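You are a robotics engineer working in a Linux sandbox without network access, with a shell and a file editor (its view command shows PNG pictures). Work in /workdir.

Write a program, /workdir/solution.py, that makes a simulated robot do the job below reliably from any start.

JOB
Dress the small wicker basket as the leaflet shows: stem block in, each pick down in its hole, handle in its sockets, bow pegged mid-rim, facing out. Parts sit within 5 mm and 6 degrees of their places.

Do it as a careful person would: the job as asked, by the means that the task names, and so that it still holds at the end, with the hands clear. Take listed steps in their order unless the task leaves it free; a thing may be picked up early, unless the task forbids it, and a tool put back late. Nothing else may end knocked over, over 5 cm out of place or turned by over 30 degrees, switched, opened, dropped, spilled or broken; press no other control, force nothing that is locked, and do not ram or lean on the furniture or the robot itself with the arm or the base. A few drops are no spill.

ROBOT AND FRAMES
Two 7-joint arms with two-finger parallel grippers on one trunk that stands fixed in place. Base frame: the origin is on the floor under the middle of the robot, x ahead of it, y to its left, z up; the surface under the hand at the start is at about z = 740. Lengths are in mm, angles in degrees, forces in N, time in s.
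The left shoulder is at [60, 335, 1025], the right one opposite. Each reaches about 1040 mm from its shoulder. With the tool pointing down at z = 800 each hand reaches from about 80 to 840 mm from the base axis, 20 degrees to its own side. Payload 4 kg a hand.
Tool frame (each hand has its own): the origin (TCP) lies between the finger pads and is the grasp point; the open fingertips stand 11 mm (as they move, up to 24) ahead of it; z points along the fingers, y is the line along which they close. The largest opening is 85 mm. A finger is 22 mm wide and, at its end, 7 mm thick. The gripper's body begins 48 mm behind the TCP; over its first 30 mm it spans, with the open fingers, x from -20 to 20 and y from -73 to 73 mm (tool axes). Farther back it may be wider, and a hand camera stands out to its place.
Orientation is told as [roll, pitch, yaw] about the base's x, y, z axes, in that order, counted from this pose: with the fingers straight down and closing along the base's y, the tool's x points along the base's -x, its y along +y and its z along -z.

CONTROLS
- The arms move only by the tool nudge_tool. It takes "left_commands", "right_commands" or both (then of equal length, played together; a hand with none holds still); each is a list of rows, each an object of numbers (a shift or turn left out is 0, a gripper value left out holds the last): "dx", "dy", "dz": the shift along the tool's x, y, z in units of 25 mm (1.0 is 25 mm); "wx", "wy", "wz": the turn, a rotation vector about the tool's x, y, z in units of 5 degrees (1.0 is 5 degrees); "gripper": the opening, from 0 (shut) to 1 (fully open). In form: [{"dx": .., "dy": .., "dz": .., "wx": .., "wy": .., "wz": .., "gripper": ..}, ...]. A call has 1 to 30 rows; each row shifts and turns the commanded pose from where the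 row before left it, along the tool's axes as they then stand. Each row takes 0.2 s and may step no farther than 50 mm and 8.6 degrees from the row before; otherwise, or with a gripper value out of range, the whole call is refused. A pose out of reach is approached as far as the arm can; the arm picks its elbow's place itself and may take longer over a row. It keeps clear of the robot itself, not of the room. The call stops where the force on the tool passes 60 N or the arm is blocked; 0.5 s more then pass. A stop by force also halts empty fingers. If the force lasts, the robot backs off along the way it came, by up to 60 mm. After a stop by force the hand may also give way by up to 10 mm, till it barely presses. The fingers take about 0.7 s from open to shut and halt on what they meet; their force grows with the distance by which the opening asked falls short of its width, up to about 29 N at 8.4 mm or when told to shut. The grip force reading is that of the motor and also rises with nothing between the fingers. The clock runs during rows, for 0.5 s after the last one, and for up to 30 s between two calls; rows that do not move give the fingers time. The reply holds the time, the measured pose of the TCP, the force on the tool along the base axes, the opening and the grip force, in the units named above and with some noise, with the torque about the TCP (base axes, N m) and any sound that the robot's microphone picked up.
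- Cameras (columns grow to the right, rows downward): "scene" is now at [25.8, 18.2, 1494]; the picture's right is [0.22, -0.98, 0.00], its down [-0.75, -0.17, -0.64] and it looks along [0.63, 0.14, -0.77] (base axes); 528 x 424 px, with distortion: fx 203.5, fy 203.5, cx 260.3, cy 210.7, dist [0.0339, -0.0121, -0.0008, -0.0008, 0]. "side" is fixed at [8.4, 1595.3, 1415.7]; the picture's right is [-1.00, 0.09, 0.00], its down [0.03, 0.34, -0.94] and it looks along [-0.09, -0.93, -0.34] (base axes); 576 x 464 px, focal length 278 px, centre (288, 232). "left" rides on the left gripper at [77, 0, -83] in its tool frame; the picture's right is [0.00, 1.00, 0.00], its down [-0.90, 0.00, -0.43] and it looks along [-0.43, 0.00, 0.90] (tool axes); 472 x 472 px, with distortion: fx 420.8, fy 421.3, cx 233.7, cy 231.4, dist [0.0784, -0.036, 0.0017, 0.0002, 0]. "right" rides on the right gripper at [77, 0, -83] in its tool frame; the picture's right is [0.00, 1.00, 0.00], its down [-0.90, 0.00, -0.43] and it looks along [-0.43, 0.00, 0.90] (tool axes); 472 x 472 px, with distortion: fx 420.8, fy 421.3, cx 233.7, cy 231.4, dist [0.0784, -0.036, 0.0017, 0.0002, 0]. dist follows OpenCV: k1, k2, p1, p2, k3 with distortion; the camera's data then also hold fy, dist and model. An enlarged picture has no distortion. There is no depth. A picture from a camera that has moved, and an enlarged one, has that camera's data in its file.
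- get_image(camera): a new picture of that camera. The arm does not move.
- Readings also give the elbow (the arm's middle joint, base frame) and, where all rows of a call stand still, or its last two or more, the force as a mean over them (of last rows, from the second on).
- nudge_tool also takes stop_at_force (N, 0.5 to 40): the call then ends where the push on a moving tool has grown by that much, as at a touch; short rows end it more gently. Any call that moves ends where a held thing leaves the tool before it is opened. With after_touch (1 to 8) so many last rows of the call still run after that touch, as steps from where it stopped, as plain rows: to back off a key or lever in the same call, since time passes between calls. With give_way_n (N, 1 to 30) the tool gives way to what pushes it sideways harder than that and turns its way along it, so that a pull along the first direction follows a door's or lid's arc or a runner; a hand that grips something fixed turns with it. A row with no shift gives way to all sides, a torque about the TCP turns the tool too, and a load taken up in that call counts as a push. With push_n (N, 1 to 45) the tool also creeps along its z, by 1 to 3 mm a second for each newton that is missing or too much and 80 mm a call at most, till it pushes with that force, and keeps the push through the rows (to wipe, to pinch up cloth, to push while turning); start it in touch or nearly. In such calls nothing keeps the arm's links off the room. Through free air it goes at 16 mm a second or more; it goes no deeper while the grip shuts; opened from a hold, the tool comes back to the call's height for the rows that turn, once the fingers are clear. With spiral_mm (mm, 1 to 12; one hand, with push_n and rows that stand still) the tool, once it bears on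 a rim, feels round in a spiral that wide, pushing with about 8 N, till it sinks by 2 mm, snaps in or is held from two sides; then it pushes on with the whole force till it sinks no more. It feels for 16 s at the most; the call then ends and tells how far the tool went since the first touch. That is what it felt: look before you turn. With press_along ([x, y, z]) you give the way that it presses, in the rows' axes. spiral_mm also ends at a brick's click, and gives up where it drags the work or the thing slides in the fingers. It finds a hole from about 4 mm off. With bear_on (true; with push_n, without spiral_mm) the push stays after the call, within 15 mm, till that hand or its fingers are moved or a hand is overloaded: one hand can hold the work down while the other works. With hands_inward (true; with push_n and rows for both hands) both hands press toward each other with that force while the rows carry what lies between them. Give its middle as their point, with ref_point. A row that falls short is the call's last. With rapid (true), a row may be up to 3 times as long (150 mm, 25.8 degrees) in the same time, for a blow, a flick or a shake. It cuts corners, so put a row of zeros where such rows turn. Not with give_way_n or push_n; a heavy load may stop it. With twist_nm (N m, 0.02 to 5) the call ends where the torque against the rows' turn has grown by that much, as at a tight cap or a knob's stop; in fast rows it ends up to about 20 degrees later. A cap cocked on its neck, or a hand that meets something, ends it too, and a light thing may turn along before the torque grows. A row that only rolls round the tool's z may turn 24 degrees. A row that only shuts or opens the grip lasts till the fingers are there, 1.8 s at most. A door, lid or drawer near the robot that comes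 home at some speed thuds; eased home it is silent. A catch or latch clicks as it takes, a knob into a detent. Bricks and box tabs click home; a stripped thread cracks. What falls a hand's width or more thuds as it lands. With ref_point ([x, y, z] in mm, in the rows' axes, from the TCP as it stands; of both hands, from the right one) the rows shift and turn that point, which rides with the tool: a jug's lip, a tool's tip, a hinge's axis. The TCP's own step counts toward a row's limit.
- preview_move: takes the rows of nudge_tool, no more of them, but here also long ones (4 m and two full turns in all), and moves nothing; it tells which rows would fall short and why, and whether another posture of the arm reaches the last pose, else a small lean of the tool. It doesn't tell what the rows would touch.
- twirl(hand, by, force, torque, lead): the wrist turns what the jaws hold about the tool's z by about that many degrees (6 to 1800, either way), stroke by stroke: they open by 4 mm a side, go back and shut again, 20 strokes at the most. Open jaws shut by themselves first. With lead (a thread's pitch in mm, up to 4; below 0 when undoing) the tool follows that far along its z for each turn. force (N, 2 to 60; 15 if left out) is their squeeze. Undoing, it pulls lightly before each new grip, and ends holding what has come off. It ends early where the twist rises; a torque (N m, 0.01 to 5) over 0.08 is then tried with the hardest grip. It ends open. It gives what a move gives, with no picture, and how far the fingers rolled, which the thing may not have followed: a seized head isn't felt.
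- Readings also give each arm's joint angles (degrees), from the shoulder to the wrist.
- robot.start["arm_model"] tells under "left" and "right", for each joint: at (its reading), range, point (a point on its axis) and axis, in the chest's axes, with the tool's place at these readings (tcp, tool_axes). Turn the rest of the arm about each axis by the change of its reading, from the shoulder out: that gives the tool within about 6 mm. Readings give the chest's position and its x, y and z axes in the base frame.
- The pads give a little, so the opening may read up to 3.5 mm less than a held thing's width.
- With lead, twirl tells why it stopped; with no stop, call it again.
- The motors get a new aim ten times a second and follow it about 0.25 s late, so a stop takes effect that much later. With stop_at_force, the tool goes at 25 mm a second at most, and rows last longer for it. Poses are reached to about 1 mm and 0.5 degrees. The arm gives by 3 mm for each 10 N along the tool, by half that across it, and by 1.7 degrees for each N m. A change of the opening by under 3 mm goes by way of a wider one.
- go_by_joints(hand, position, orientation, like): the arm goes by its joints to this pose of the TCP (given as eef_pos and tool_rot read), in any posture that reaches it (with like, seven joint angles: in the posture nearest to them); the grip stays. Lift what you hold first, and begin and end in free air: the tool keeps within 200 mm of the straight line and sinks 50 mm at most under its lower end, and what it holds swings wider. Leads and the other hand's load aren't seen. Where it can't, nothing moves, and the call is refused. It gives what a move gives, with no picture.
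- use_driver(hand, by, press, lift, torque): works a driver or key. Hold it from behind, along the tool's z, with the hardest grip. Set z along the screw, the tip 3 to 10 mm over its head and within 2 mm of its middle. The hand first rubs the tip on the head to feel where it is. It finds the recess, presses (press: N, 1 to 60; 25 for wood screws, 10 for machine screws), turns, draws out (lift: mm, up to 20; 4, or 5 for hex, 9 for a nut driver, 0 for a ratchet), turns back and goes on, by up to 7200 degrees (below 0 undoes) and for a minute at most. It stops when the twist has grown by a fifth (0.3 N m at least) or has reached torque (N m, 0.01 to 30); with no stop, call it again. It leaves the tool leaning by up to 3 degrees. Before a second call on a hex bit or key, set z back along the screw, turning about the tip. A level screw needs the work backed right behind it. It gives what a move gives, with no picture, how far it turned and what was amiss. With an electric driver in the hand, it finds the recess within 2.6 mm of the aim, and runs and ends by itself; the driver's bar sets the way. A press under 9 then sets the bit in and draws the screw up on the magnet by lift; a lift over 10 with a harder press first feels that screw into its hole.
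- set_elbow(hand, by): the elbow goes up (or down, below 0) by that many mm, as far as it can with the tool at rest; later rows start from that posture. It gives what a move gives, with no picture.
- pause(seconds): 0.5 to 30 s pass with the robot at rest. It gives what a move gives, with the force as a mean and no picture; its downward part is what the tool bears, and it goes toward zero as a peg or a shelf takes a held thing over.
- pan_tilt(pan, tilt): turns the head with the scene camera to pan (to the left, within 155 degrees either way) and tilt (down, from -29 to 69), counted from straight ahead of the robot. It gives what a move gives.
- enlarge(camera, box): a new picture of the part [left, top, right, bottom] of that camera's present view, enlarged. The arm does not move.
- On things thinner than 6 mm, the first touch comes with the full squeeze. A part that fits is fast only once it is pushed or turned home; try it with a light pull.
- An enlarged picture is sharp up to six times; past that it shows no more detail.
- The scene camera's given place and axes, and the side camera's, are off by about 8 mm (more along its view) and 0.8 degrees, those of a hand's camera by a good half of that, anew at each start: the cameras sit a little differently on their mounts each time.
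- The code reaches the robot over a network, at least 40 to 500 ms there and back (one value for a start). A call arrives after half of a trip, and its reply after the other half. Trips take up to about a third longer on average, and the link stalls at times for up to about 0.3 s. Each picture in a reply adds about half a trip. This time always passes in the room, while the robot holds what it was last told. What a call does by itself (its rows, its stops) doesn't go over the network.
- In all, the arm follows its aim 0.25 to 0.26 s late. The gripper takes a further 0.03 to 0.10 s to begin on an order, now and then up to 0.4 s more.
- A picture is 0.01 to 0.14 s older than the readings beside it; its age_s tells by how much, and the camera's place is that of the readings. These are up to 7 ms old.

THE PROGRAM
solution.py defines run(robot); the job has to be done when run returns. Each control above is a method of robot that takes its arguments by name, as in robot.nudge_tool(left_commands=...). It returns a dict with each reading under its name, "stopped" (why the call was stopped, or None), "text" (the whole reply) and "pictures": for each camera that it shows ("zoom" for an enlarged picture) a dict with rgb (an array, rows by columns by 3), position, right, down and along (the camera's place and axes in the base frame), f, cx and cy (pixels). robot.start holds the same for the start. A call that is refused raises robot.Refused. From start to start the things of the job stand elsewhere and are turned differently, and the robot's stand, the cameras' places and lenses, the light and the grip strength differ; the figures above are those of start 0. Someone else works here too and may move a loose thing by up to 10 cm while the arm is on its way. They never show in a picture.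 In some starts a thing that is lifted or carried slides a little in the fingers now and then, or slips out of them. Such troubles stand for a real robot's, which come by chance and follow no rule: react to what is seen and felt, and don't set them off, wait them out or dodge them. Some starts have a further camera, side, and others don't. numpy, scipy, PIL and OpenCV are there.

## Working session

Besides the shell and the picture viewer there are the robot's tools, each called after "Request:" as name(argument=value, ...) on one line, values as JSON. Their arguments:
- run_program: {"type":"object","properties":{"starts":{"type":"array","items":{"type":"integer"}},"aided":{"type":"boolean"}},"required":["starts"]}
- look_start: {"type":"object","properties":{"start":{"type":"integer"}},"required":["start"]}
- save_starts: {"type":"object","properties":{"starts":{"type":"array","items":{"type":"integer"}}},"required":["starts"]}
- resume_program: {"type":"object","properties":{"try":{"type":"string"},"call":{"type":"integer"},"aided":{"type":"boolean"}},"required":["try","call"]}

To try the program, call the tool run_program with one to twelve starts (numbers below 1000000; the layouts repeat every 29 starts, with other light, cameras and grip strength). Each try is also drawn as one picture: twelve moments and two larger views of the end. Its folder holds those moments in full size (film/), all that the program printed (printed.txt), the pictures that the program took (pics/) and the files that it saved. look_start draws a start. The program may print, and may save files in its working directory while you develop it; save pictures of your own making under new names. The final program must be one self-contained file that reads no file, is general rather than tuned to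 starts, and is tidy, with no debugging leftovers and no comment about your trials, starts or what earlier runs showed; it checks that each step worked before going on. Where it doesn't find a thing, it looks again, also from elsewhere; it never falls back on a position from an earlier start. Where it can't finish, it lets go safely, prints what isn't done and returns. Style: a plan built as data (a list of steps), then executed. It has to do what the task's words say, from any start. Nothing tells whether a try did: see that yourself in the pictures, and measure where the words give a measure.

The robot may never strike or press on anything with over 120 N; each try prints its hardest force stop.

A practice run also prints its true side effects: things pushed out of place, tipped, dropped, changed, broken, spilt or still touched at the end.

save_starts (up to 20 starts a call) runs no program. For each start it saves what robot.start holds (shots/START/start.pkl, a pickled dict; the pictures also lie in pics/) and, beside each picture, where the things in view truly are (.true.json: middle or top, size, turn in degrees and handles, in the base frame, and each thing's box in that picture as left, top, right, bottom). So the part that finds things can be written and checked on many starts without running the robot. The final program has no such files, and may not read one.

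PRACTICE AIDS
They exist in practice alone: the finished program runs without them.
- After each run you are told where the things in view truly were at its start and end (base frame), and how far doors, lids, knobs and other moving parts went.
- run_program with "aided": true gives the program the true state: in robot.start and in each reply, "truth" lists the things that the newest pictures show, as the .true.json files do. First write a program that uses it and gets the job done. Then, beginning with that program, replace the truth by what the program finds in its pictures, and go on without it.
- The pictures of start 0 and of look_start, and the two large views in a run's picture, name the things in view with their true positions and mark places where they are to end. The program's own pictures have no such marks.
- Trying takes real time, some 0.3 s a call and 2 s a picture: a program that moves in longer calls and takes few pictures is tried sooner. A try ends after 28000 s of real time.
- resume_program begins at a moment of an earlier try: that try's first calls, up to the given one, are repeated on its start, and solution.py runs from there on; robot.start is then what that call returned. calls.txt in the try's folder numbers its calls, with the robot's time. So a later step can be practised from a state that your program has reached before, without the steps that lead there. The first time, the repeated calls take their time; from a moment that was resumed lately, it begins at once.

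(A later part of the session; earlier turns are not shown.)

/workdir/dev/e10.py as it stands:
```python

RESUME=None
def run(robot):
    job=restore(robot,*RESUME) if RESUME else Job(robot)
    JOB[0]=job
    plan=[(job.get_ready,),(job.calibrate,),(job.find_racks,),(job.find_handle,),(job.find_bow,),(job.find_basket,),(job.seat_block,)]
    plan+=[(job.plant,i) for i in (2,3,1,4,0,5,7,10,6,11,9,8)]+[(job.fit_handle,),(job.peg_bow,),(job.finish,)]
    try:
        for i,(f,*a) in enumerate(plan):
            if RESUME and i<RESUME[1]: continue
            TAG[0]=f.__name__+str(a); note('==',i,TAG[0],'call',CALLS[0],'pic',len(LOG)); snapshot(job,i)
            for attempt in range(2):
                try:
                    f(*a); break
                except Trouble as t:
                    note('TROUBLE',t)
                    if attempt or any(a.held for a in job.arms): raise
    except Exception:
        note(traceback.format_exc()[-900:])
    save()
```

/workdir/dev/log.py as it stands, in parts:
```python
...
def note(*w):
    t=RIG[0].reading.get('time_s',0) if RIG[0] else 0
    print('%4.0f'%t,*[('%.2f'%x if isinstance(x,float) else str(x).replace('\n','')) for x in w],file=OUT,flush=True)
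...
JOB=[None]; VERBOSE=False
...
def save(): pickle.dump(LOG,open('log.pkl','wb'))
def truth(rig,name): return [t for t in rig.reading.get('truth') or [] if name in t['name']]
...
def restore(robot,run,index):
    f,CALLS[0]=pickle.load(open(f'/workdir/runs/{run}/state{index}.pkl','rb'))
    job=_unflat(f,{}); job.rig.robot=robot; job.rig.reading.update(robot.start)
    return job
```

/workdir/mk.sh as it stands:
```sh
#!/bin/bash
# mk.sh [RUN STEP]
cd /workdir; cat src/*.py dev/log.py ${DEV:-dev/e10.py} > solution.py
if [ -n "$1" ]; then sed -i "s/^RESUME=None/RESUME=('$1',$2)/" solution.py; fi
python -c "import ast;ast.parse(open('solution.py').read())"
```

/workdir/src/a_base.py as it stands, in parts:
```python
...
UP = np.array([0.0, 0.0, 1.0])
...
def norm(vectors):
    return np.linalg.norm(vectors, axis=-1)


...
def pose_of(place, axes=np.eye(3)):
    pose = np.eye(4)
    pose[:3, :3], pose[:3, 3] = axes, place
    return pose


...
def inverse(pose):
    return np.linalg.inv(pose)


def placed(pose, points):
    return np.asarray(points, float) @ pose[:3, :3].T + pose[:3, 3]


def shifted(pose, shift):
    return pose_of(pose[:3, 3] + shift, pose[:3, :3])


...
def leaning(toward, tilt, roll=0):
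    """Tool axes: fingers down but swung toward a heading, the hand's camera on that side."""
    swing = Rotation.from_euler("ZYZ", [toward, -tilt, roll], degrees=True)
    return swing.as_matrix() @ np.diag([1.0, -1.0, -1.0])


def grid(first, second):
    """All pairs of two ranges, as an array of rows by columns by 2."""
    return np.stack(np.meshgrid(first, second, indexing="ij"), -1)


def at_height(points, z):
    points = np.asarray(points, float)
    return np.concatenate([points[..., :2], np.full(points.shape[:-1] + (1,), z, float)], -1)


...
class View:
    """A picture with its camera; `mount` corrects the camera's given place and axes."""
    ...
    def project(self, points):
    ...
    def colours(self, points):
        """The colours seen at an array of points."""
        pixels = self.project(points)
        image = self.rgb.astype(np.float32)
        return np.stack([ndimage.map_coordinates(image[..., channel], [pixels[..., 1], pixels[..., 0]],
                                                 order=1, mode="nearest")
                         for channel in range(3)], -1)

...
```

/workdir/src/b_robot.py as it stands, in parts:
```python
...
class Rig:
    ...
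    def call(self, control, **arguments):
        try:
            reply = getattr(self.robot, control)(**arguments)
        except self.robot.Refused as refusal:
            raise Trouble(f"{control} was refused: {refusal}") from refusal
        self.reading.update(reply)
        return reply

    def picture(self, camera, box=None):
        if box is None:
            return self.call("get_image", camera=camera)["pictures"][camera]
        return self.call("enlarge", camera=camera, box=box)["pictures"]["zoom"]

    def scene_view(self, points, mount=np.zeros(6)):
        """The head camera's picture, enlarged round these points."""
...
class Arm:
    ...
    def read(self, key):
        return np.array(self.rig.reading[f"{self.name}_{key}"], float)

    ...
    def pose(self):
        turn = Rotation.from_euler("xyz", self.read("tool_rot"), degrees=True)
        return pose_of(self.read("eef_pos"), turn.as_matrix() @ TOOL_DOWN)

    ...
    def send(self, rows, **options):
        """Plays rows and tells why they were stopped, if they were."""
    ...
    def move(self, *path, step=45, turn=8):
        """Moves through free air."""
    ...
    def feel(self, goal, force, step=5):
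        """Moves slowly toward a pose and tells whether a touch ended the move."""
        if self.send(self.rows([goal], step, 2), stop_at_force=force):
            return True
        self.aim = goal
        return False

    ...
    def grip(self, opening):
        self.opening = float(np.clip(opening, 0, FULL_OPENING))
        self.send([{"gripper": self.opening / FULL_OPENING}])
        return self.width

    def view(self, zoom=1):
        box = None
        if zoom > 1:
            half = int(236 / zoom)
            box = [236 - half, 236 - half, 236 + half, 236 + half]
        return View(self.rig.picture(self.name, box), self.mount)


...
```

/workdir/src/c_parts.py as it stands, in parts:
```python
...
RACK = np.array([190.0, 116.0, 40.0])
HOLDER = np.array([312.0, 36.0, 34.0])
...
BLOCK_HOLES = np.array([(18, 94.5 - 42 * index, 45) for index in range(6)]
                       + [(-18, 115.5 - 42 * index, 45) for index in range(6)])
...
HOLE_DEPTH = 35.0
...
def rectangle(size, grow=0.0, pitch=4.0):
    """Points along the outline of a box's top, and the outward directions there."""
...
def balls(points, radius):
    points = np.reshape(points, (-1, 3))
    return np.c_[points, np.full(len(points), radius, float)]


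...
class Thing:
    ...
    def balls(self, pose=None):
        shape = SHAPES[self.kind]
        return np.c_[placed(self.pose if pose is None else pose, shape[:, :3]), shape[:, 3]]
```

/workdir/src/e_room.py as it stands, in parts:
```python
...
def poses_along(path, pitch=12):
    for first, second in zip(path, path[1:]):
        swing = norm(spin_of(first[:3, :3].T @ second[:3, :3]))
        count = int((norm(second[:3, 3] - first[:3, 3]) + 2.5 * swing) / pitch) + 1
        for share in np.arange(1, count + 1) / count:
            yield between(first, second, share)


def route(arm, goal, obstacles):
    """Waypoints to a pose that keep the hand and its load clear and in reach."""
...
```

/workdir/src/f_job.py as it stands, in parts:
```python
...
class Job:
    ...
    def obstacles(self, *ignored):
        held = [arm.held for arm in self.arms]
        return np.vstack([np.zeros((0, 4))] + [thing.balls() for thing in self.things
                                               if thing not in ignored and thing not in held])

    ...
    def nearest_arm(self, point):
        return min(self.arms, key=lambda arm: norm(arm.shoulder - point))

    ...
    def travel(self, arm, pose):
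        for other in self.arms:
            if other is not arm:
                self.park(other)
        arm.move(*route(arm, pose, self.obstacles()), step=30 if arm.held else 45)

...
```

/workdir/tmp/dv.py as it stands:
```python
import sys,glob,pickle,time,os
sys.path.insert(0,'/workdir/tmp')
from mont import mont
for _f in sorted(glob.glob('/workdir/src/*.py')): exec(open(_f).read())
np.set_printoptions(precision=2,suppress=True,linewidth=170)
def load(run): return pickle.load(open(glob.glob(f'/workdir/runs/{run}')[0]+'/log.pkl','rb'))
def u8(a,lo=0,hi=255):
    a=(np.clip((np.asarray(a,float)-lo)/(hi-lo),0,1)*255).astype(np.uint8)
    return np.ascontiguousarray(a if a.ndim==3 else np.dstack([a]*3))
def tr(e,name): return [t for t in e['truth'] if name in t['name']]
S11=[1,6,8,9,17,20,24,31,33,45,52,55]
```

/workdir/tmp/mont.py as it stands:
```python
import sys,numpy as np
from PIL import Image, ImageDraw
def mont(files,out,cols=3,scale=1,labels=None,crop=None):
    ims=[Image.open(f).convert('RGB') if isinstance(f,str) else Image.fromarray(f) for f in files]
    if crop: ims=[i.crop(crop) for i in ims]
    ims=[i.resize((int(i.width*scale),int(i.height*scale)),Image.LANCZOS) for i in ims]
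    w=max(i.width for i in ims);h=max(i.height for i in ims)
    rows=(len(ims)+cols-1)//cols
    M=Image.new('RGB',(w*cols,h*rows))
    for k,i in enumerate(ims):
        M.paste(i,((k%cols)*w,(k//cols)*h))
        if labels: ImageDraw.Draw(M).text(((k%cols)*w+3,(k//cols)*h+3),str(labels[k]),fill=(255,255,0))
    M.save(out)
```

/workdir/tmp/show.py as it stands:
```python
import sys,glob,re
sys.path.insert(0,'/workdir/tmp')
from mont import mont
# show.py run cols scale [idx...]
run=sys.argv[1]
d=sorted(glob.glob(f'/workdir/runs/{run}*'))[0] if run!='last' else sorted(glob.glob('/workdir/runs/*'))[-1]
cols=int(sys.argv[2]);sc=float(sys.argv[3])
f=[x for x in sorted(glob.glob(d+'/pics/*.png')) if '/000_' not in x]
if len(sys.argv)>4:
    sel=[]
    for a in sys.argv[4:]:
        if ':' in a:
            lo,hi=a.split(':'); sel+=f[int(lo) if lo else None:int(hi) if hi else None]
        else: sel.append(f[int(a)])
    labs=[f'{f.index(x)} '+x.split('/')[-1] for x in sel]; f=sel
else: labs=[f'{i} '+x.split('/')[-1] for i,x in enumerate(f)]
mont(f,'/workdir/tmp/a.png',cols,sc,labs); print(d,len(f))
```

View /workdir/runs/014_start0/film.png

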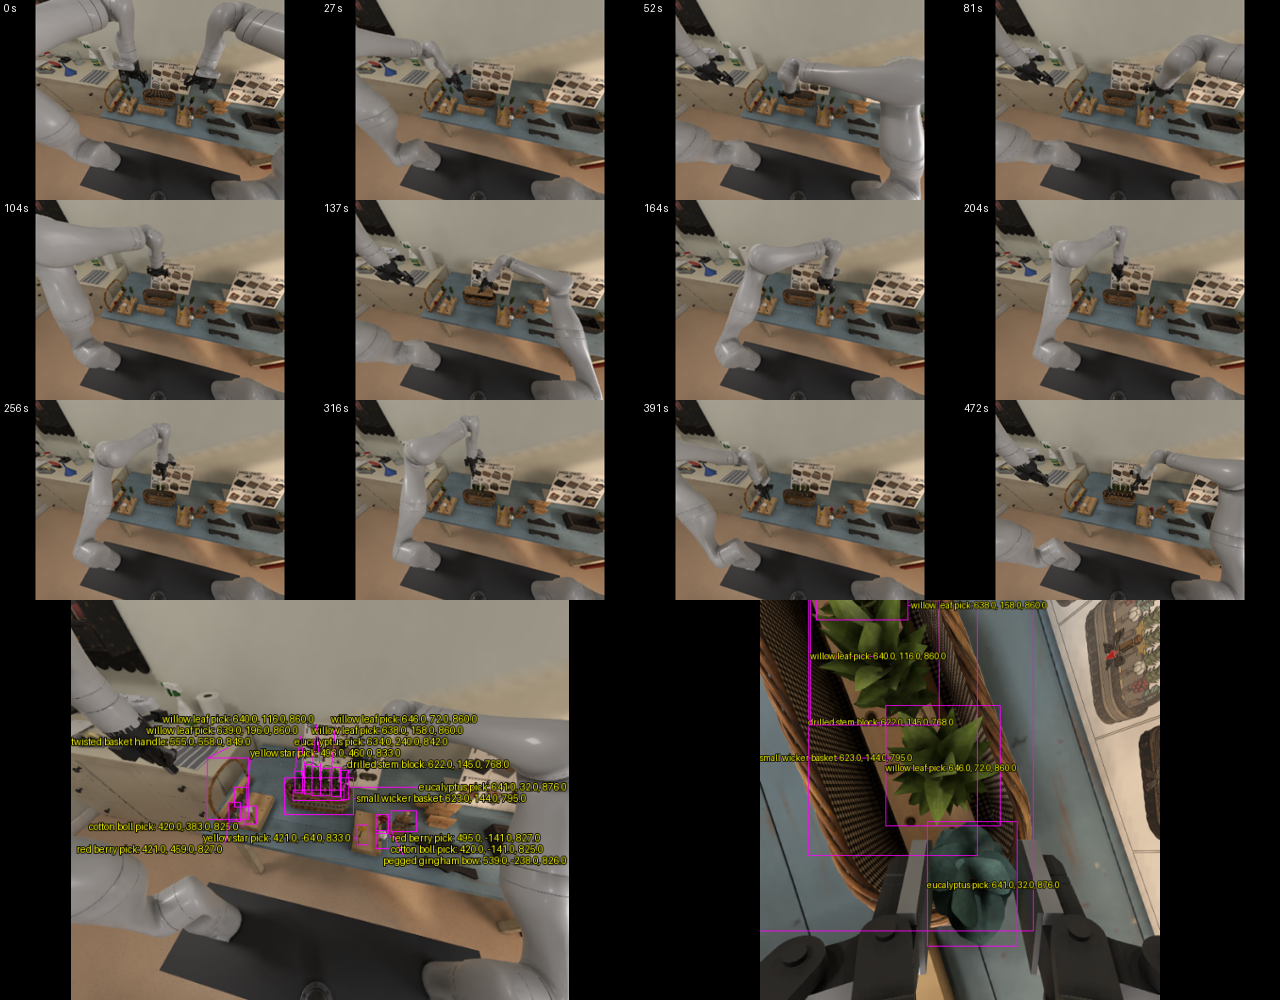

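```bash
cd /workdir && tail -3 runs/014*/calls.txt; cat > dev/e11.py <<'EOF'

RESUME=None
def run(robot):
    job=restore(robot,*RESUME); JOB[0]=job
    arm=job.arms[1]; arm.aim=arm.pose; start=arm.pose
    note(arm.pose[:3,3])
    for force in (3,6,9,12):
        rows=arm.rows([shifted(start,UP*-12)],2,2)
        r=job.rig.call('nudge_tool',right_commands=rows,stop_at_force=force); arm.aim=arm.pose
        note(force,arm.pose[:3,3]-start[:3,3],arm.read('wrist_force'),arm.read('moment'),r['stopped'],r['text'][:300] if force==3 else '')
        if arm.pose[2,3]<start[2,3]-8: break
        arm.move(shifted(start,UP*3))
    arm.view()
    note([ (t['centre'],t['tilt']) for t in truth(job.rig,'eucal')])
    save()
EOF
DEV=dev/e11.py ./mk.sh 014_start0 12
```

```text
308 469.1 s nudge_tool
309 470.1 s go_by_joints
310 471.5 s nudge_tool
```

Request:
resume_program(try="014_start0", call=310, aided=true)

```text
start 0: the program ran to its end; ended at 483 s after 9 calls; force stops 0; side effects: gum pick is still touched; picture: runs/015_start0/film.png
truly, at the start (base frame, mm): small wicker basket middle [623.0, 144.0, 795.0], turned -87.0 degrees; drilled stem block middle [488.0, 193.0, 762.0], turned -90.0 degrees; red berry pick middle [495.0, -141.0, 827.0], turned -90.0 degrees; cotton boll pick middle [420.0, 383.0, 825.0], turned -90.0 degrees; yellow star pick middle [421.0, -64.0, 833.0], turned -90.0 degrees; yellow star pick middle [496.0, 460.0, 833.0], turned -90.0 degrees; cotton boll pick middle [420.0, -141.0, 825.0], turned -90.0 degrees; red berry pick middle [421.0, 459.0, 827.0], turned -90.0 degrees; eucalyptus pick middle [494.0, 383.0, 835.0], turned -90.0 degrees; willow leaf pick middle [569.0, -64.0, 853.0], turned -90.0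 degrees; willow leaf pick middle [569.0, 460.0, 853.0], turned -90.0 degrees; willow leaf pick middle [569.0, -140.0, 853.0], turned -90.0 degrees; willow leaf pick middle [569.0, 385.0, 853.0], turned -90.0 degrees; eucalyptus pick middle [494.0, -65.0, 835.0], turned -90.0 degrees; twisted basket handle middle [555.0, 558.0, 849.0], turned 0.0 degrees; pegged gingham bow middle [539.0, -238.0, 826.0], turned -90.0 degrees
truly, at the end (base frame, mm): small wicker basket middle [623.0, 144.0, 795.0], turned -87.0 degrees; drilled stem block middle [622.0, 145.0, 768.0], turned -87.0 degrees; red berry pick middle [495.0, -141.0, 827.0], turned -90.0 degrees; cotton boll pick middle [420.0, 383.0, 825.0], turned -90.0 degrees; yellow star pick middle [421.0, -64.0, 833.0], turned -90.0 degrees; yellow star pick middle [496.0, 460.0, 833.0], turned -90.0 degrees; cotton boll pick middle [420.0, -141.0, 825.0], turned -90.0 degrees; red berry pick middle [421.0, 459.0, 827.0], turned -90.0 degrees; eucalyptus pick middle [634.0, 240.0, 842.0], turned -87.0 degrees; willow leaf pick middle [638.0, 158.0, 860.0], turned -85.0 degrees; willow leaf pick middle [646.0, 72.0, 860.0], turned -86.0 degrees; willow leaf pick middle [640.0, 116.0, 860.0], turned -88.0 degrees; willow leaf pick middle [639.0, 196.0, 860.0], turned -92.0 degrees; eucalyptus pick middle [639.0, 29.0, 879.0], turned -86.0 degrees; twisted basket handle middle [555.0, 558.0, 849.0], turned 0.0 degrees; pegged gingham bow middle [539.0, -238.0, 826.0], turned -90.0 degrees
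```

```bash
cd /workdir && cat runs/015*/out.txt
```

```text
   0 [645.5  25.5 953.2]
 473 3 [ 0.3 -0.8  0. ] [-0.1  1.2  0.1] [0.1 0.  0. ] stopped in row 3 (right hand): the force on the tool changed by as much as was asked; the commanded pose now lies on the row's line, as far along as the tool got time_s: 472.8left_eef_pos: [339.4, 500.6, 1148.9]left_tool_rot: [0.2, 9.8, 179.8]left_wrist_force: [-1.0, 0.5, -0.2]left_moment: [0.0, 0.01, 0.0]left_gripper_width: 0.0left_grasp_force: 16.9left_joint angles: [-50.5, -3.8, -11.8, 92.0, -7.1, 84.2, 39.1]left_elbow: [37.7, 310.2, 1444.6]right
 476 6 [ 0.4 -0.1  0. ] [-0.8  0.9  0.6] [-0.1 -0.   0. ] stopped in row 6 (right hand): the force on the tool changed by as much as was asked; the commanded pose now lies on the row's line, as far along as the tool got 
 479 9 [-0.5  0.6 -0.2] [-0.3 -0.1  1.6] [ 0.  0. -0.] stopped in row 7 (right hand): the force on the tool changed by as much as was asked; the commanded pose now lies on the row's line, as far along as the tool got 
 482 12 [ 0.7 -0.5 -0.3] [ 0.  -0.3  1.7] [ 0.2 -0.  -0. ] stopped in row 8 (right hand): the force on the tool changed by as much as was asked; the commanded pose now lies on the row's line, as far along as the tool got 
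 483 [([634.0, 240.0, 842.0], 2), ([639.0, 29.0, 879.0], 6)]
```

```bash
cd /workdir && cat > tmp/t4.py <<'EOF'
exec(open('/workdir/tmp/dv.py').read())
L=load('014*')
ims=[]
for i in (53,54,55,56,57):
    e=L[i]; print(i,e['cam'],e['t'],[(t['centre'],t['tilt'],t['yaw']) for t in tr(e,'eucal')], e['pose']['right'][:3,3])
    im=np.ascontiguousarray(e['pic']['rgb'][...,:3]).copy()
    if e['hold']:
        v=View(e['pic'],e['mount']['right'][1]); P=e['pose']['right']@e['hold']['right'][1]
        print('   est',P[:3,3],placed(P,UP*86))
        for z in (0,75): cv2.circle(im,tuple(np.rint(v.project(placed(P,UP*z))).astype(int)),3,(255,0,0),1)
    ims.append(im)
mont(ims,'/workdir/tmp/a.png',3,1.0)
EOF
python tmp/t4.py
```

```text
53 right 438.2 [([634.0, 240.0, 842.0], 2, -87.0), ([494.0, -65.0, 835.0], 1, -90.0)] [ 611.3   26.9 1022.9]
54 right 442.1 [([634.0, 240.0, 842.0], 2, -87.0), ([494.0, -65.0, 835.0], 1, -90.0)] [492.4 -71.  972.9]
55 scene 455.1 [([634.0, 240.0, 842.0], 2, -87.0), ([475.0, 117.0, 851.0], 17, -99.0)] [485.  132.2 925.8]
   est [464.35  94.42 769.83] [476.97 116.99 851.85]
56 scene 458.6 [([634.0, 240.0, 842.0], 2, -87.0), ([490.0, 97.0, 851.0], 17, -158.0)] [508.6  95.7 925.2]
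   est [465.29  94.2  769.3 ] [491.29  94.83 851.28]
57 scene 462.1 [([634.0, 240.0, 842.0], 2, -87.0), ([479.0, 73.0, 852.0], 17, 141.0)] [487.   57.1 926.3]
   est [464.69  94.24 770.4 ] [477.89  71.83 852.38]
```

View /workdir/tmp/a.png

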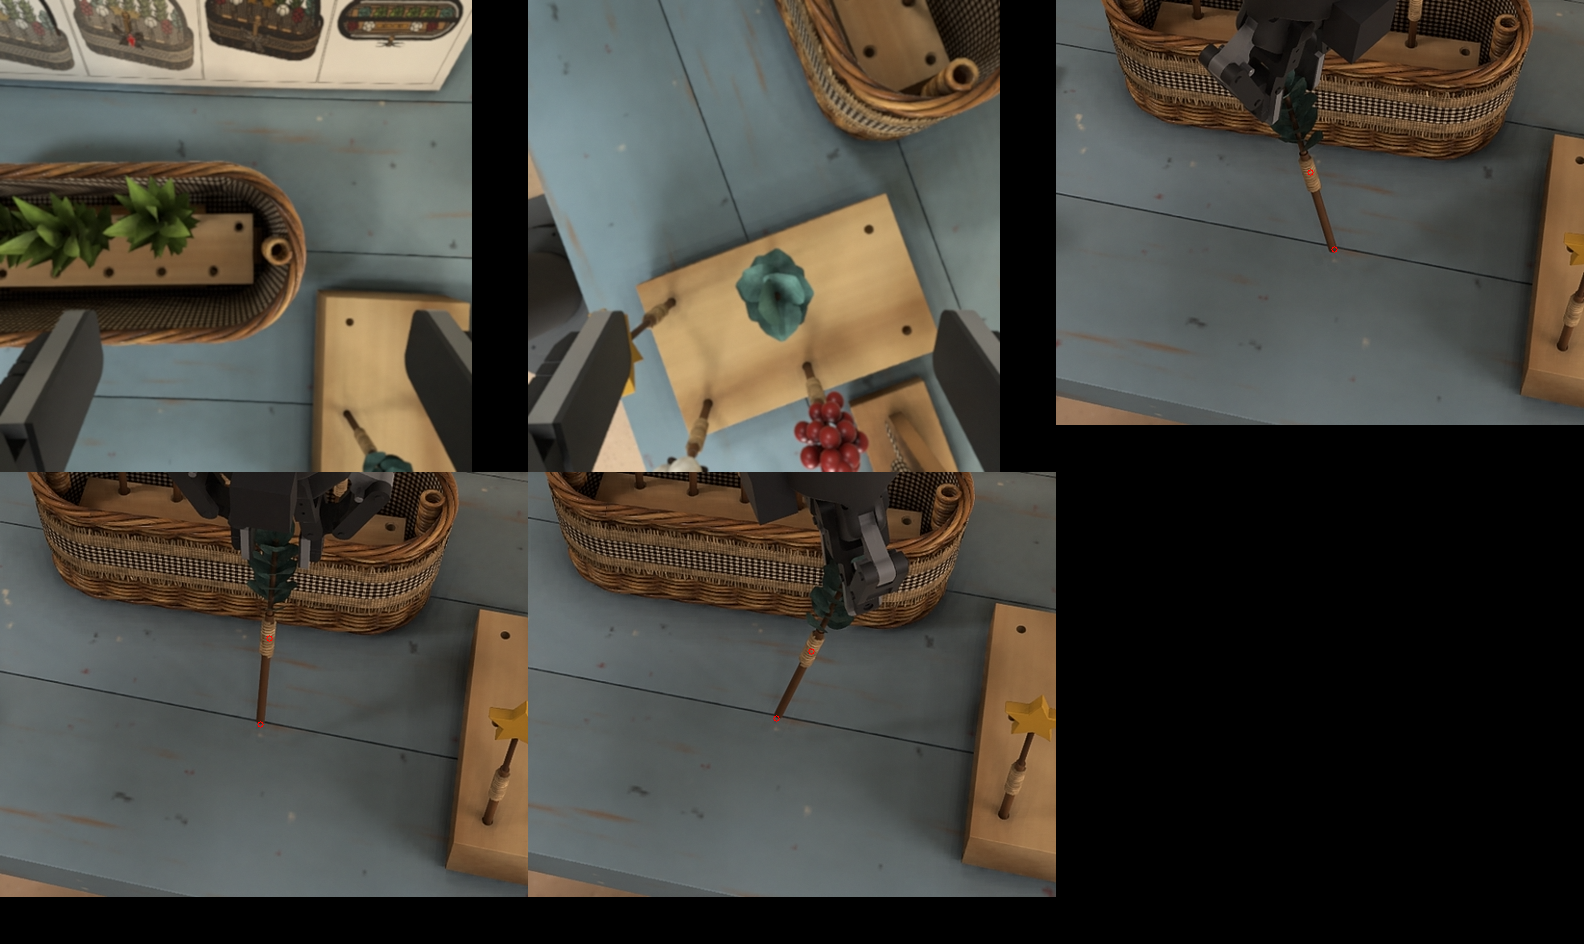

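```bash
cd /workdir && sed -n '300,312p' runs/014*/calls.txt; cat > dev/e11.py <<'EOF'

RESUME=None
def run(robot):
    job=restore(robot,*RESUME); JOB[0]=job
    arm=job.arms[1]; arm.aim=arm.pose; start=arm.pose
    L=pickle.load(open('/workdir/runs/014_start0/log.pkl','rb'))
    hold=L[57]['hold']['right'][1]
    def probe():
        arm.view()
        P=arm.pose@hold
        note(placed(P,UP*86),P[:3,2]*57.3,[ (t['centre'],t['tilt'],t['yaw']) for t in truth(job.rig,'eucal')][1:],[ (t['centre'],t['tilt'],t['yaw']) for t in truth(job.rig,'willow')],arm.width,arm.read('wrist_force'))
    probe()
    job.rig.scene_view(placed(arm.pose@hold,[UP*-20,UP*100]))
    job.rig.picture('side',[250,170,346,247])
    arm.move(shifted(start,UP*30)); probe()
    arm.move(shifted(start,UP*100)); probe()
    save()
EOF
DEV=dev/e11.py ./mk.sh 014_start0 12
```

```text
300 455.3 s enlarge
301 457.7 s nudge_tool
302 458.6 s nudge_tool
303 458.8 s enlarge
304 461.1 s nudge_tool
305 462.1 s nudge_tool
306 462.2 s enlarge
307 467.3 s nudge_tool
308 469.1 s nudge_tool
309 470.1 s go_by_joints
310 471.5 s nudge_tool
```

Request:
resume_program(try="014_start0", call=309, aided=true)

```text
start 0: the program ran to its end; ended at 474 s after 7 calls; force stops 0; side effects: gum pick is still touched; picture: runs/016_start0/film.png
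truly, at the start (base frame, mm): small wicker basket middle [623.0, 144.0, 795.0], turned -87.0 degrees; drilled stem block middle [488.0, 193.0, 762.0], turned -90.0 degrees; red berry pick middle [495.0, -141.0, 827.0], turned -90.0 degrees; cotton boll pick middle [420.0, 383.0, 825.0], turned -90.0 degrees; yellow star pick middle [421.0, -64.0, 833.0], turned -90.0 degrees; yellow star pick middle [496.0, 460.0, 833.0], turned -90.0 degrees; cotton boll pick middle [420.0, -141.0, 825.0], turned -90.0 degrees; red berry pick middle [421.0, 459.0, 827.0], turned -90.0 degrees; eucalyptus pick middle [494.0, 383.0, 835.0], turned -90.0 degrees; willow leaf pick middle [569.0, -64.0, 853.0], turned -90.0 degrees; willow leaf pick middle [569.0, 460.0, 853.0], turned -90.0 degrees; willow leaf pick middle [569.0, -140.0, 853.0], turned -90.0 degrees; willow leaf pick middle [569.0, 385.0, 853.0], turned -90.0 degrees; eucalyptus pick middle [494.0, -65.0, 835.0], turned -90.0 degrees; twisted basket handle middle [555.0, 558.0, 849.0], turned 0.0 degrees; pegged gingham bow middle [539.0, -238.0, 826.0], turned -90.0 degrees
truly, at the end (base frame, mm): small wicker basket middle [623.0, 144.0, 795.0], turned -87.0 degrees; drilled stem block middle [622.0, 145.0, 768.0], turned -87.0 degrees; red berry pick middle [495.0, -141.0, 827.0], turned -90.0 degrees; cotton boll pick middle [420.0, 383.0, 825.0], turned -90.0 degrees; yellow star pick middle [421.0, -64.0, 833.0], turned -90.0 degrees; yellow star pick middle [496.0, 460.0, 833.0], turned -90.0 degrees; cotton boll pick middle [420.0, -141.0, 825.0], turned -90.0 degrees; red berry pick middle [421.0, 459.0, 827.0], turned -90.0 degrees; eucalyptus pick middle [634.0, 240.0, 842.0], turned -87.0 degrees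; willow leaf pick middle [638.0, 158.0, 860.0], turned -85.0 degrees; willow leaf pick middle [646.0, 72.0, 860.0], turned -86.0 degrees; willow leaf pick middle [640.0, 116.0, 860.0], turned -88.0 degrees; willow leaf pick middle [639.0, 196.0, 860.0], turned -92.0 degrees; eucalyptus pick middle [643.0, 31.0, 979.0], turned -87.0 degrees; twisted basket handle middle [555.0, 558.0, 849.0], turned 0.0 degrees; pegged gingham bow middle [539.0, -238.0, 826.0], turned -90.0 degrees
```

```bash
cd /workdir && cat runs/016*/out.txt; python tmp/show.py last 3 1
```

```text
 470 [647.   30.5 878.8] [ 0.3  0.4 57.3] [([641.0, 32.0, 878.0], 4, -87.0)] [([638.0, 158.0, 860.0], 1, -85.0), ([646.0, 72.0, 860.0], 2, -86.0), ([640.0, 116.0, 860.0], 2, -88.0), ([639.0, 196.0, 860.0], 2, -92.0)] 30.70 [ 0.2  0.7 -0.7]
 472 [647.8  29.3 910.1] [ 0.3  0.4 57.3] [([641.0, 31.0, 910.0], 4, -87.0)] [([638.0, 158.0, 860.0], 1, -85.0), ([646.0, 72.0, 860.0], 2, -86.0), ([640.0, 116.0, 860.0], 2, -88.0), ([639.0, 196.0, 860.0], 2, -92.0)] 30.70 [ 0.3  0.  -0.2]
 473 [648.6  29.8 980.7] [ 0.4  0.4 57.3] [([643.0, 31.0, 979.0], 4, -87.0)] [([638.0, 158.0, 860.0], 1, -85.0), ([646.0, 72.0, 860.0], 2, -86.0), ([640.0, 116.0, 860.0], 2, -88.0), ([639.0, 196.0, 860.0], 2, -92.0)] 30.70 [-0.2  0.2 -0.2]
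/workdir/runs/016_start0 5
```

View /workdir/tmp/a.png

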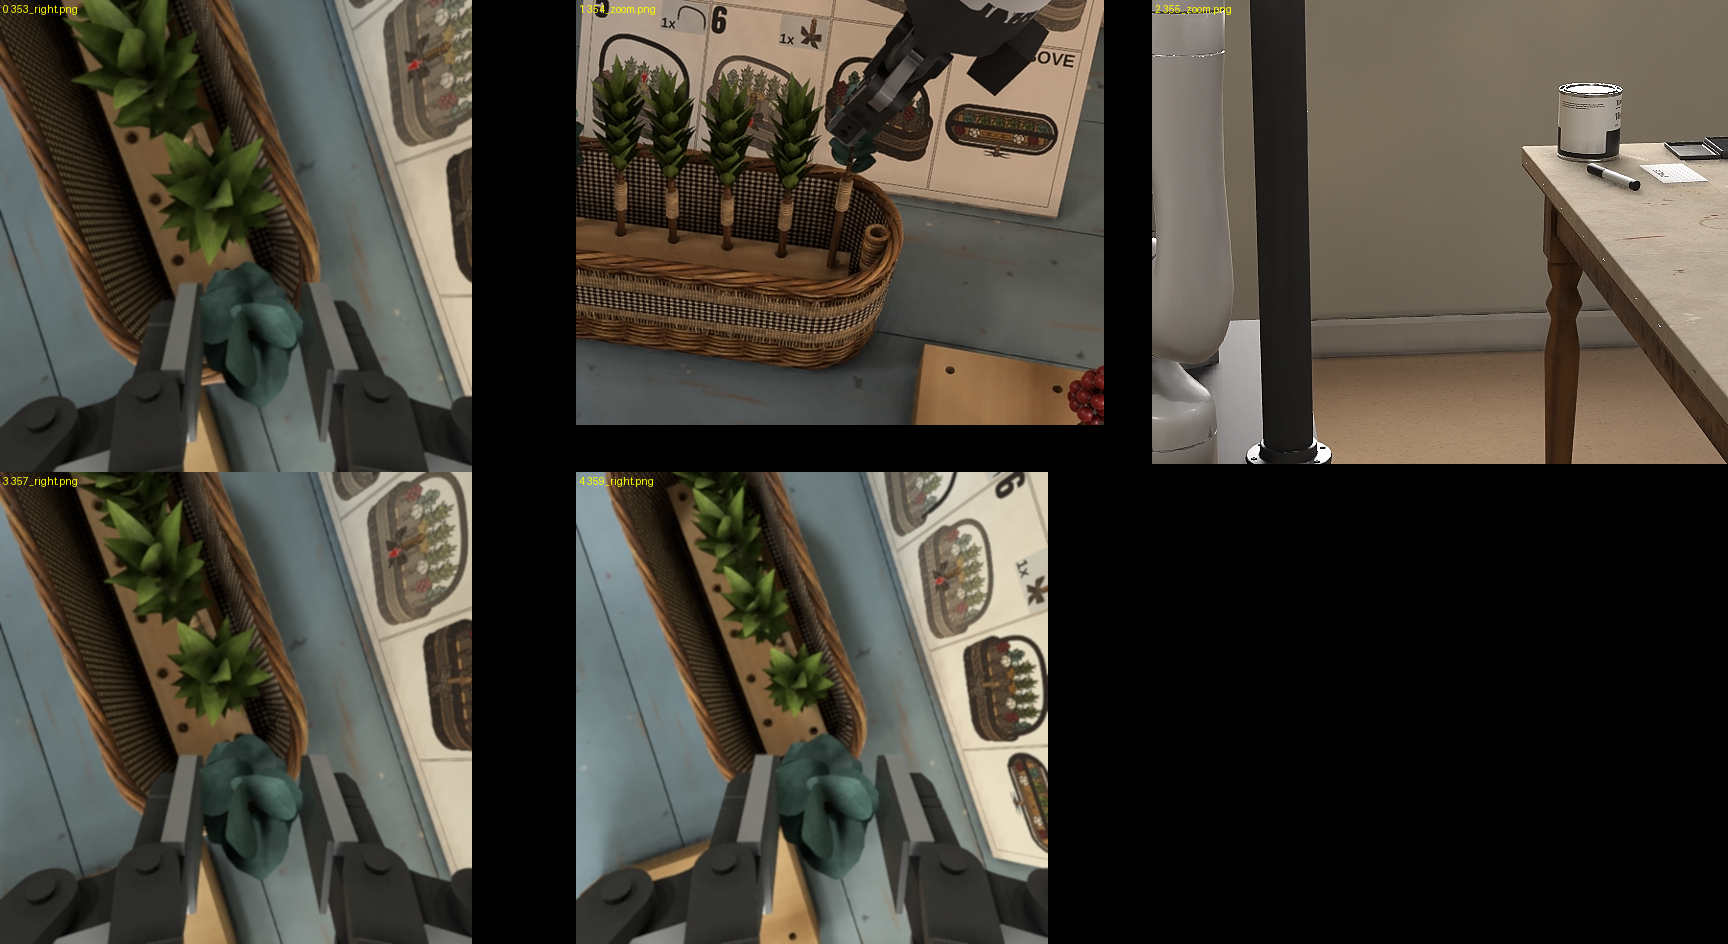

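```bash
cd /workdir && cat > dev/e11.py <<'EOF'

RESUME=None
def run(robot):
    job=restore(robot,*RESUME); JOB[0]=job
    arm=job.arms[1]; arm.aim=arm.pose; start=arm.pose
    job.arms[0].aim=job.arms[0].rest
    L=pickle.load(open('/workdir/runs/014_start0/log.pkl','rb'))
    hold=L[57]['hold']['right'][1]
    arm.hold=hold; arm.held=[t for t in job.things if t.kind=='eucalyptus' and not t.done][0]
    def probe():
        arm.send([{'dx':0.0}]); arm.view()
        P=arm.pose@hold
        t=truth(job.rig,'eucal')[-1]
        note(P[:3,3],(np.array(t['centre'])-placed(P,UP*86))@P[:3,:3],np.degrees(np.arccos(P[2,2])),t['tilt'],arm.width)
    probe()
    seat=job.block.pose@pose_of(BLOCK_HOLES[5]-UP*HOLE_DEPTH)
    goal=shifted(seat@inverse(hold),UP*(868-seat[2,3]))
    path=route(arm,goal,job.obstacles())
    note([p[:3,3] for p in path])
    for p in poses_along([start]+path,50):
        arm.move(p,step=30); probe()
    for z in (30,60,72):
        arm.move(shifted(goal,-UP*z),step=15); probe()
    save()
EOF
DEV=dev/e11.py ./mk.sh 014_start0 12
```

```text
(no output)
```

Request:
resume_program(try="014_start0", call=306, aided=true)

```text
start 0: the program ran to its end; ended at 501 s after 53 calls; force stops 0; side effects: gum pick is still touched; picture: runs/017_start0/film.png
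truly, at the start (base frame, mm): small wicker basket middle [623.0, 144.0, 795.0], turned -87.0 degrees; drilled stem block middle [488.0, 193.0, 762.0], turned -90.0 degrees; red berry pick middle [495.0, -141.0, 827.0], turned -90.0 degrees; cotton boll pick middle [420.0, 383.0, 825.0], turned -90.0 degrees; yellow star pick middle [421.0, -64.0, 833.0], turned -90.0 degrees; yellow star pick middle [496.0, 460.0, 833.0], turned -90.0 degrees; cotton boll pick middle [420.0, -141.0, 825.0], turned -90.0 degrees; red berry pick middle [421.0, 459.0, 827.0], turned -90.0 degrees; eucalyptus pick middle [494.0, 383.0, 835.0], turned -90.0 degrees; willow leaf pick middle [569.0, -64.0, 853.0], turned -90.0 degrees; willow leaf pick middle [569.0, 460.0, 853.0], turned -90.0 degrees; willow leaf pick middle [569.0, -140.0, 853.0], turned -90.0 degrees; willow leaf pick middle [569.0, 385.0, 853.0], turned -90.0 degrees; eucalyptus pick middle [494.0, -65.0, 835.0], turned -90.0 degrees; twisted basket handle middle [555.0, 558.0, 849.0], turned 0.0 degrees; pegged gingham bow middle [539.0, -238.0, 826.0], turned -90.0 degrees
truly, at the end (base frame, mm): small wicker basket middle [623.0, 144.0, 795.0], turned -87.0 degrees; drilled stem block middle [622.0, 145.0, 768.0], turned -87.0 degrees; red berry pick middle [495.0, -141.0, 827.0], turned -90.0 degrees; cotton boll pick middle [420.0, 383.0, 825.0], turned -90.0 degrees; yellow star pick middle [421.0, -64.0, 833.0], turned -90.0 degrees; yellow star pick middle [496.0, 460.0, 833.0], turned -90.0 degrees; cotton boll pick middle [420.0, -141.0, 825.0], turned -90.0 degrees; red berry pick middle [421.0, 459.0, 827.0], turned -90.0 degrees; eucalyptus pick middle [634.0, 240.0, 842.0], turned -87.0 degrees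; willow leaf pick middle [638.0, 158.0, 860.0], turned -85.0 degrees; willow leaf pick middle [646.0, 72.0, 860.0], turned -86.0 degrees; willow leaf pick middle [640.0, 116.0, 860.0], turned -88.0 degrees; willow leaf pick middle [639.0, 196.0, 860.0], turned -92.0 degrees; eucalyptus pick middle [639.0, 32.0, 881.0], turned -87.0 degrees; twisted basket handle middle [555.0, 558.0, 849.0], turned 0.0 degrees; pegged gingham bow middle [539.0, -238.0, 826.0], turned -90.0 degrees
```

```bash
cd /workdir && cat runs/017*/out.txt
```

```text
 463 [464.7  94.1 770.3] [-1.7  0.2 -0.4] 17.60 17 31.10
 463 [array([ 487. ,   57. , 1029.7]), array([ 565.2,   40.2, 1029.7]), array([ 643.4,   23.5, 1029.7]), array([ 643.4,   23.5, 1029.7])]
 466 [465.2  94.  804. ] [-2.7  0.1 -1.3] 17.60 17 31.10
 468 [465.9  94.5 838.9] [-1.9 -0.2 -1.2] 17.60 17 31.10
 470 [465.5  94.2 874.6] [-2.4 -0.1 -0.9] 17.60 17 31.10
 472 [479.6  86.7 873.8] [-2.2  0.1 -0.6] 16.53 16 31.10
 474 [493.8  77.8 873.2] [-2.7 -0.2 -0.6] 15.48 15 31.10
 477 [510.1  70.6 871.8] [-2.7  0.2 -0.7] 13.93 13 31.10
 479 [526.7  62.  870.9] [-5.6  1.8 -1.6] 12.15 14 30.90
 481 [545.1  53.6 869.8] [-6.3  1.1 -1.2] 10.33 12 30.90
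 483 [564.4  48.3 868.9] [-6.2  1.2 -1.7] 8.54 11 30.90
 486 [583.6  41.8 868.7] [-5.9  1.4 -1.7] 6.57 9 30.90
 488 [604.5  35.9 868.5] [-6.   1.6 -1.6] 4.34 7 30.90
 490 [624.7  31.6 868.1] [-6.5  1.2 -1.3] 2.33 6 30.90
 492 [644.9  28.5 868.2] [-6.1  1.7 -1.2] 0.21 4 30.90
 494 [644.9  28.5 868.1] [-6.1  1.7 -1.1] 0.21 4 30.90
 496 [644.5  29.3 837.9] [-6.7  1.9 -1.9] 0.21 4 30.90
 499 [644.5  29.7 807.3] [-6.7  1.5 -1.3] 0.21 4 30.90
 501 [645.2  30.3 796.1] [-6.4  1.9 -1.1] 0.21 4 30.90
```

```bash
cd /workdir && cat > tmp/t5.py <<'EOF'
exec(open('/workdir/tmp/dv.py').read())
def edges(view):
    img=cv2.GaussianBlur(np.log(view.rgb.astype(np.float32)+10),(0,0),1.2)
    g=cv2.Sobel(img,-1,1,0)+1j*cv2.Sobel(img,-1,0,1)
    e=(g**2).sum(2)
    return e/(np.abs(e)+0.05)
def slide(v0,v1,mask,R=14):
    a,b=edges(v0)*mask,edges(v1)
    ys,xs=np.nonzero(mask); 
    sc=np.zeros((2*R+1,2*R+1))
    for i in range(-R,R+1):
        for j in range(-R,R+1):
            sc[i+R,j+R]=np.real(np.sum(a[ys,xs]*np.conj(b[(ys+i).clip(0,471),(xs+j).clip(0,471)])))
    sc/=np.sum(np.abs(a)**2)
    k=np.unravel_index(sc.argmax(),sc.shape)
    return np.array(k)-R,sc.max(),sc[R,R]
L=load('017*')
ims=[]
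def mk(e):
    v=View(e['pic'],e['mount']['right'][0]); P=e['pose']['right']@e['hold']['right'][1]
    m=np.zeros((472,472),np.uint8)
    for b in Thing('eucalyptus',P).balls():
        if b[3]>5:
            c=v.project(b[:3]); r=b[3]*420/norm(b[:3]-v.place)
            cv2.circle(m,tuple(np.rint(c).astype(int)),int(r*0.9),1,-1)
    return v,m
v0,m=mk(L[0])
for i,e in enumerate(L):
    v,_=mk(e); print(i,slide(v0,v,m))
    if i in (0,6,7,16):
        im=v.rgb.copy(); cv2.drawContours(im,cv2.findContours(m,0,1)[0],-1,(255,0,0),1); ims.append(im[200:,100:400])
mont(ims,'/workdir/tmp/a.png',4,1.3)
EOF
python tmp/t5.py
```

```text
0 (array([0, 0]), np.float64(1.0), np.float64(1.0))
1 (array([0, 0]), np.float64(0.9554583219266154), np.float64(0.9554583219266154))
2 (array([0, 0]), np.float64(0.9154656775313926), np.float64(0.9154656775313926))
3 (array([0, 0]), np.float64(0.8904097846135127), np.float64(0.8904097846135127))
4 (array([0, 0]), np.float64(0.7724760735449867), np.float64(0.7724760735449867))
5 (array([0, 0]), np.float64(0.6180329149487458), np.float64(0.6180329149487458))
6 (array([0, 0]), np.float64(0.48637903936078136), np.float64(0.48637903936078136))
7 (array([-2,  0]), np.float64(0.4116164719228823), np.float64(0.3769567706129763))
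8 (array([-2, -1]), np.float64(0.3951442206653781), np.float64(0.3465158266483053))
9 (array([-2,  1]), np.float64(0.3811436409967121), np.float64(0.33656035432722486))
10 (array([-1,  1]), np.float64(0.3154781039407791), np.float64(0.28243854544298164))
11 (array([-2,  0]), np.float64(0.34755137516626156), np.float64(0.30812934751499466))
12 (array([-2,  0]), np.float64(0.31931171172665906), np.float64(0.27401198379416475))
13 (array([-2,  2]), np.float64(0.3338352289224592), np.float64(0.29056853242549685))
14 (array([-2,  2]), np.float64(0.328977068867541), np.float64(0.2866385076279834))
15 (array([-2,  2]), np.float64(0.32575475746552407), np.float64(0.29097323327222097))
16 (array([-2,  2]), np.float64(0.3425616705933429), np.float64(0.29963769412159974))
17 (array([-2,  2]), np.float64(0.33456251520895725), np.float64(0.2830535144443615))
```

View /workdir/tmp/a.png

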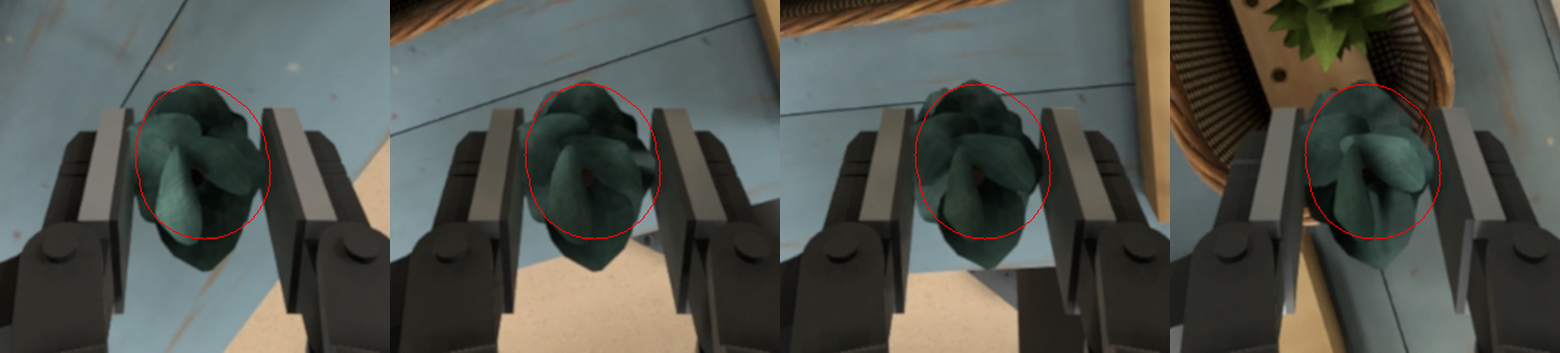

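```bash
cd /workdir && cat > tmp/t6.py <<'EOF'
exec(open('/workdir/tmp/dv.py').read())
L=load('014*')
ims=[]
def rect(v,pose,size,z,sc=3,m=25):
    g=grid(np.arange(size[0]/2+m,-size[0]/2-m,-1/sc),np.arange(size[1]/2+m,-size[1]/2-m,-1/sc))
    im=u8(v.colours(placed(pose,at_height(g,z))))
    cv2.rectangle(im,(m*sc,m*sc),(int((m+size[0])*sc),int((m+size[1])*sc)),(255,0,0),1)
    return im
for i,e in enumerate(L[:23]): print(i,e['cam'],e['tag'],end=' | ')
T=L[23]['things']
for i,kind,k in ((18,'rack',0),(19,'rack',1),(20,'holder',0),(54,'rack',0)):
    e=L[i]; v=View(e['pic'],e['mount'][e['cam']][0]); pose=[t[1] for t in T if t[0]==kind][k]
    size={'rack':RACK,'holder':HOLDER}[kind]
    ims.append(rect(v,pose,size,size[2],sc=3 if kind=='rack' else 2))
mont(ims,'/workdir/tmp/a.png',4,1)
EOF
python tmp/t6.py
```

```text
0 scene calibrate[] | 1 scene calibrate[] | 2 scene calibrate[] | 3 left calibrate[] | 4 left calibrate[] | 5 left calibrate[] | 6 left calibrate[] | 7 left calibrate[] | 8 left calibrate[] | 9 left calibrate[] | 10 scene calibrate[] | 11 right calibrate[] | 12 right calibrate[] | 13 right calibrate[] | 14 right calibrate[] | 15 right calibrate[] | 16 right calibrate[] | 17 scene calibrate[] | 18 right find_racks[] | 19 left find_racks[] | 20 left find_handle[] | 21 right find_bow[] | 22 left find_basket[] | 
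```

View /workdir/tmp/a.png

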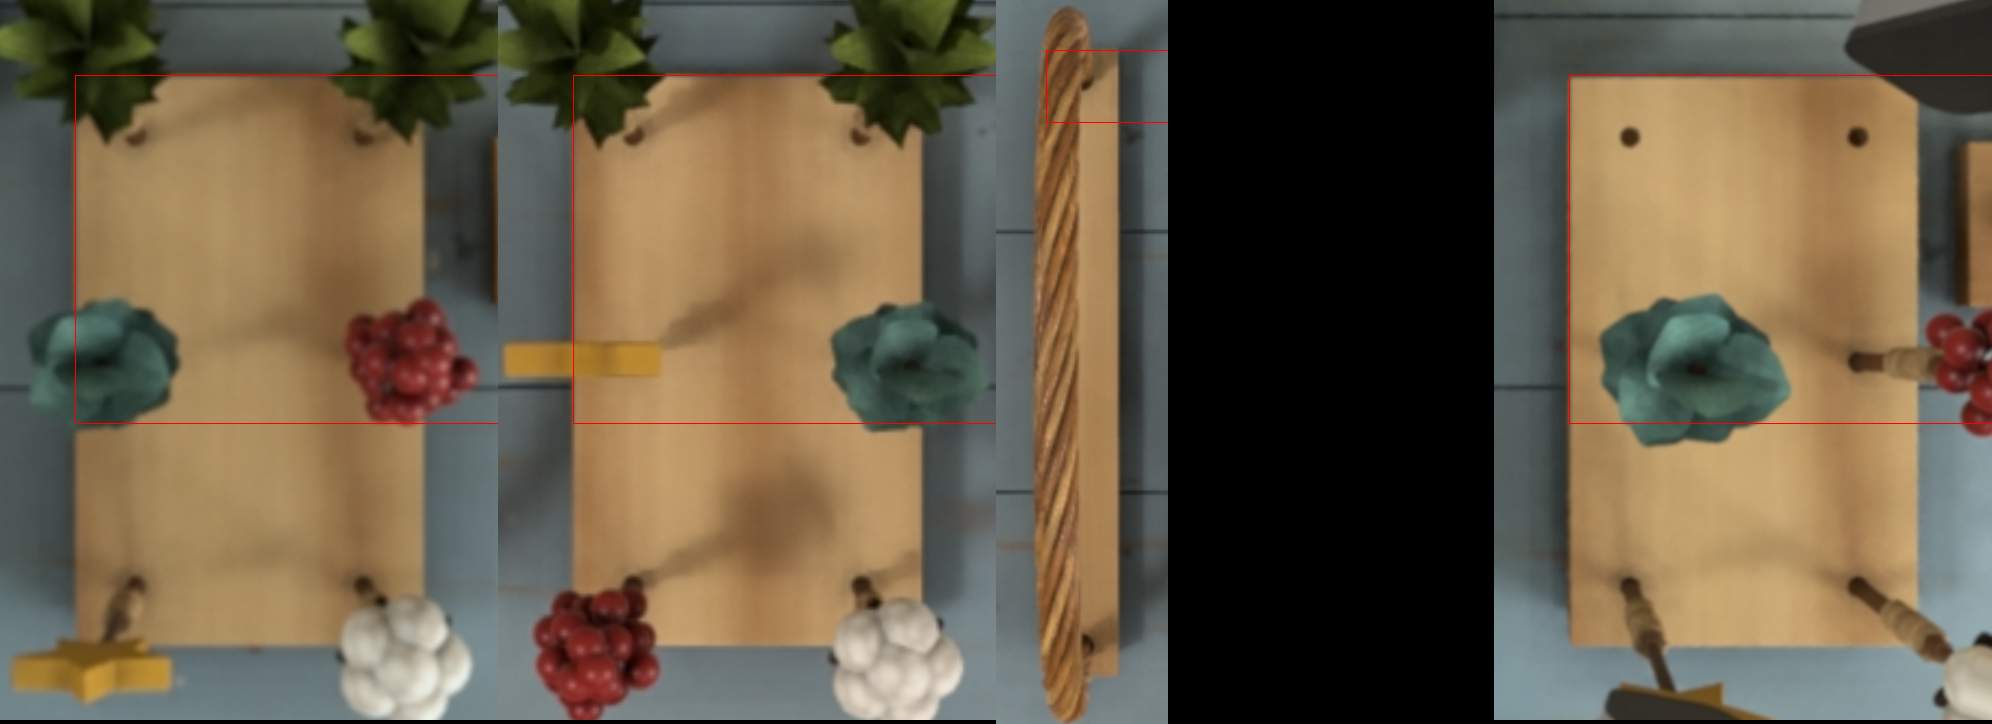

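```bash
cd /workdir && cat > dev/e11.py <<'EOF'

RESUME=None
def run(robot):
    job=restore(robot,*RESUME); JOB[0]=job
    racks=[t for t in job.things if t.kind=='rack']
    for thing,p,d,toward in ((racks[0],(-115,0,22),(1,0,0),90),(job.stand,(0,-68,7),(0,1,0),0),(job.holder,(-176,0,20),(1,0,0),90),(job.basket,(-80,0,97),(1,0,0),0)):
        pt=placed(thing.pose,p); arm=job.nearest_arm(pt)
        try:
            ax=leaning(0,25 if thing.kind in('rack','holder') else 0)
            pose=pose_of(pt-ax[:,2]*24,ax)
            arm.grip(0)
            job.travel(arm,shifted(pose,UP*200)); arm.feel(pose,8)
            met=arm.feel(shifted(pose,np.array(d)*40.),14)
            note(thing.kind,met,arm.pose[:3,3]-pose[:3,3],arm.read('wrist_force'))
            arm.move(pose,shifted(pose,UP*200))
        except Trouble as t: note(t)
    save()
EOF
DEV=dev/e11.py ./mk.sh 014_start0 6
```

```text
(no output)
```

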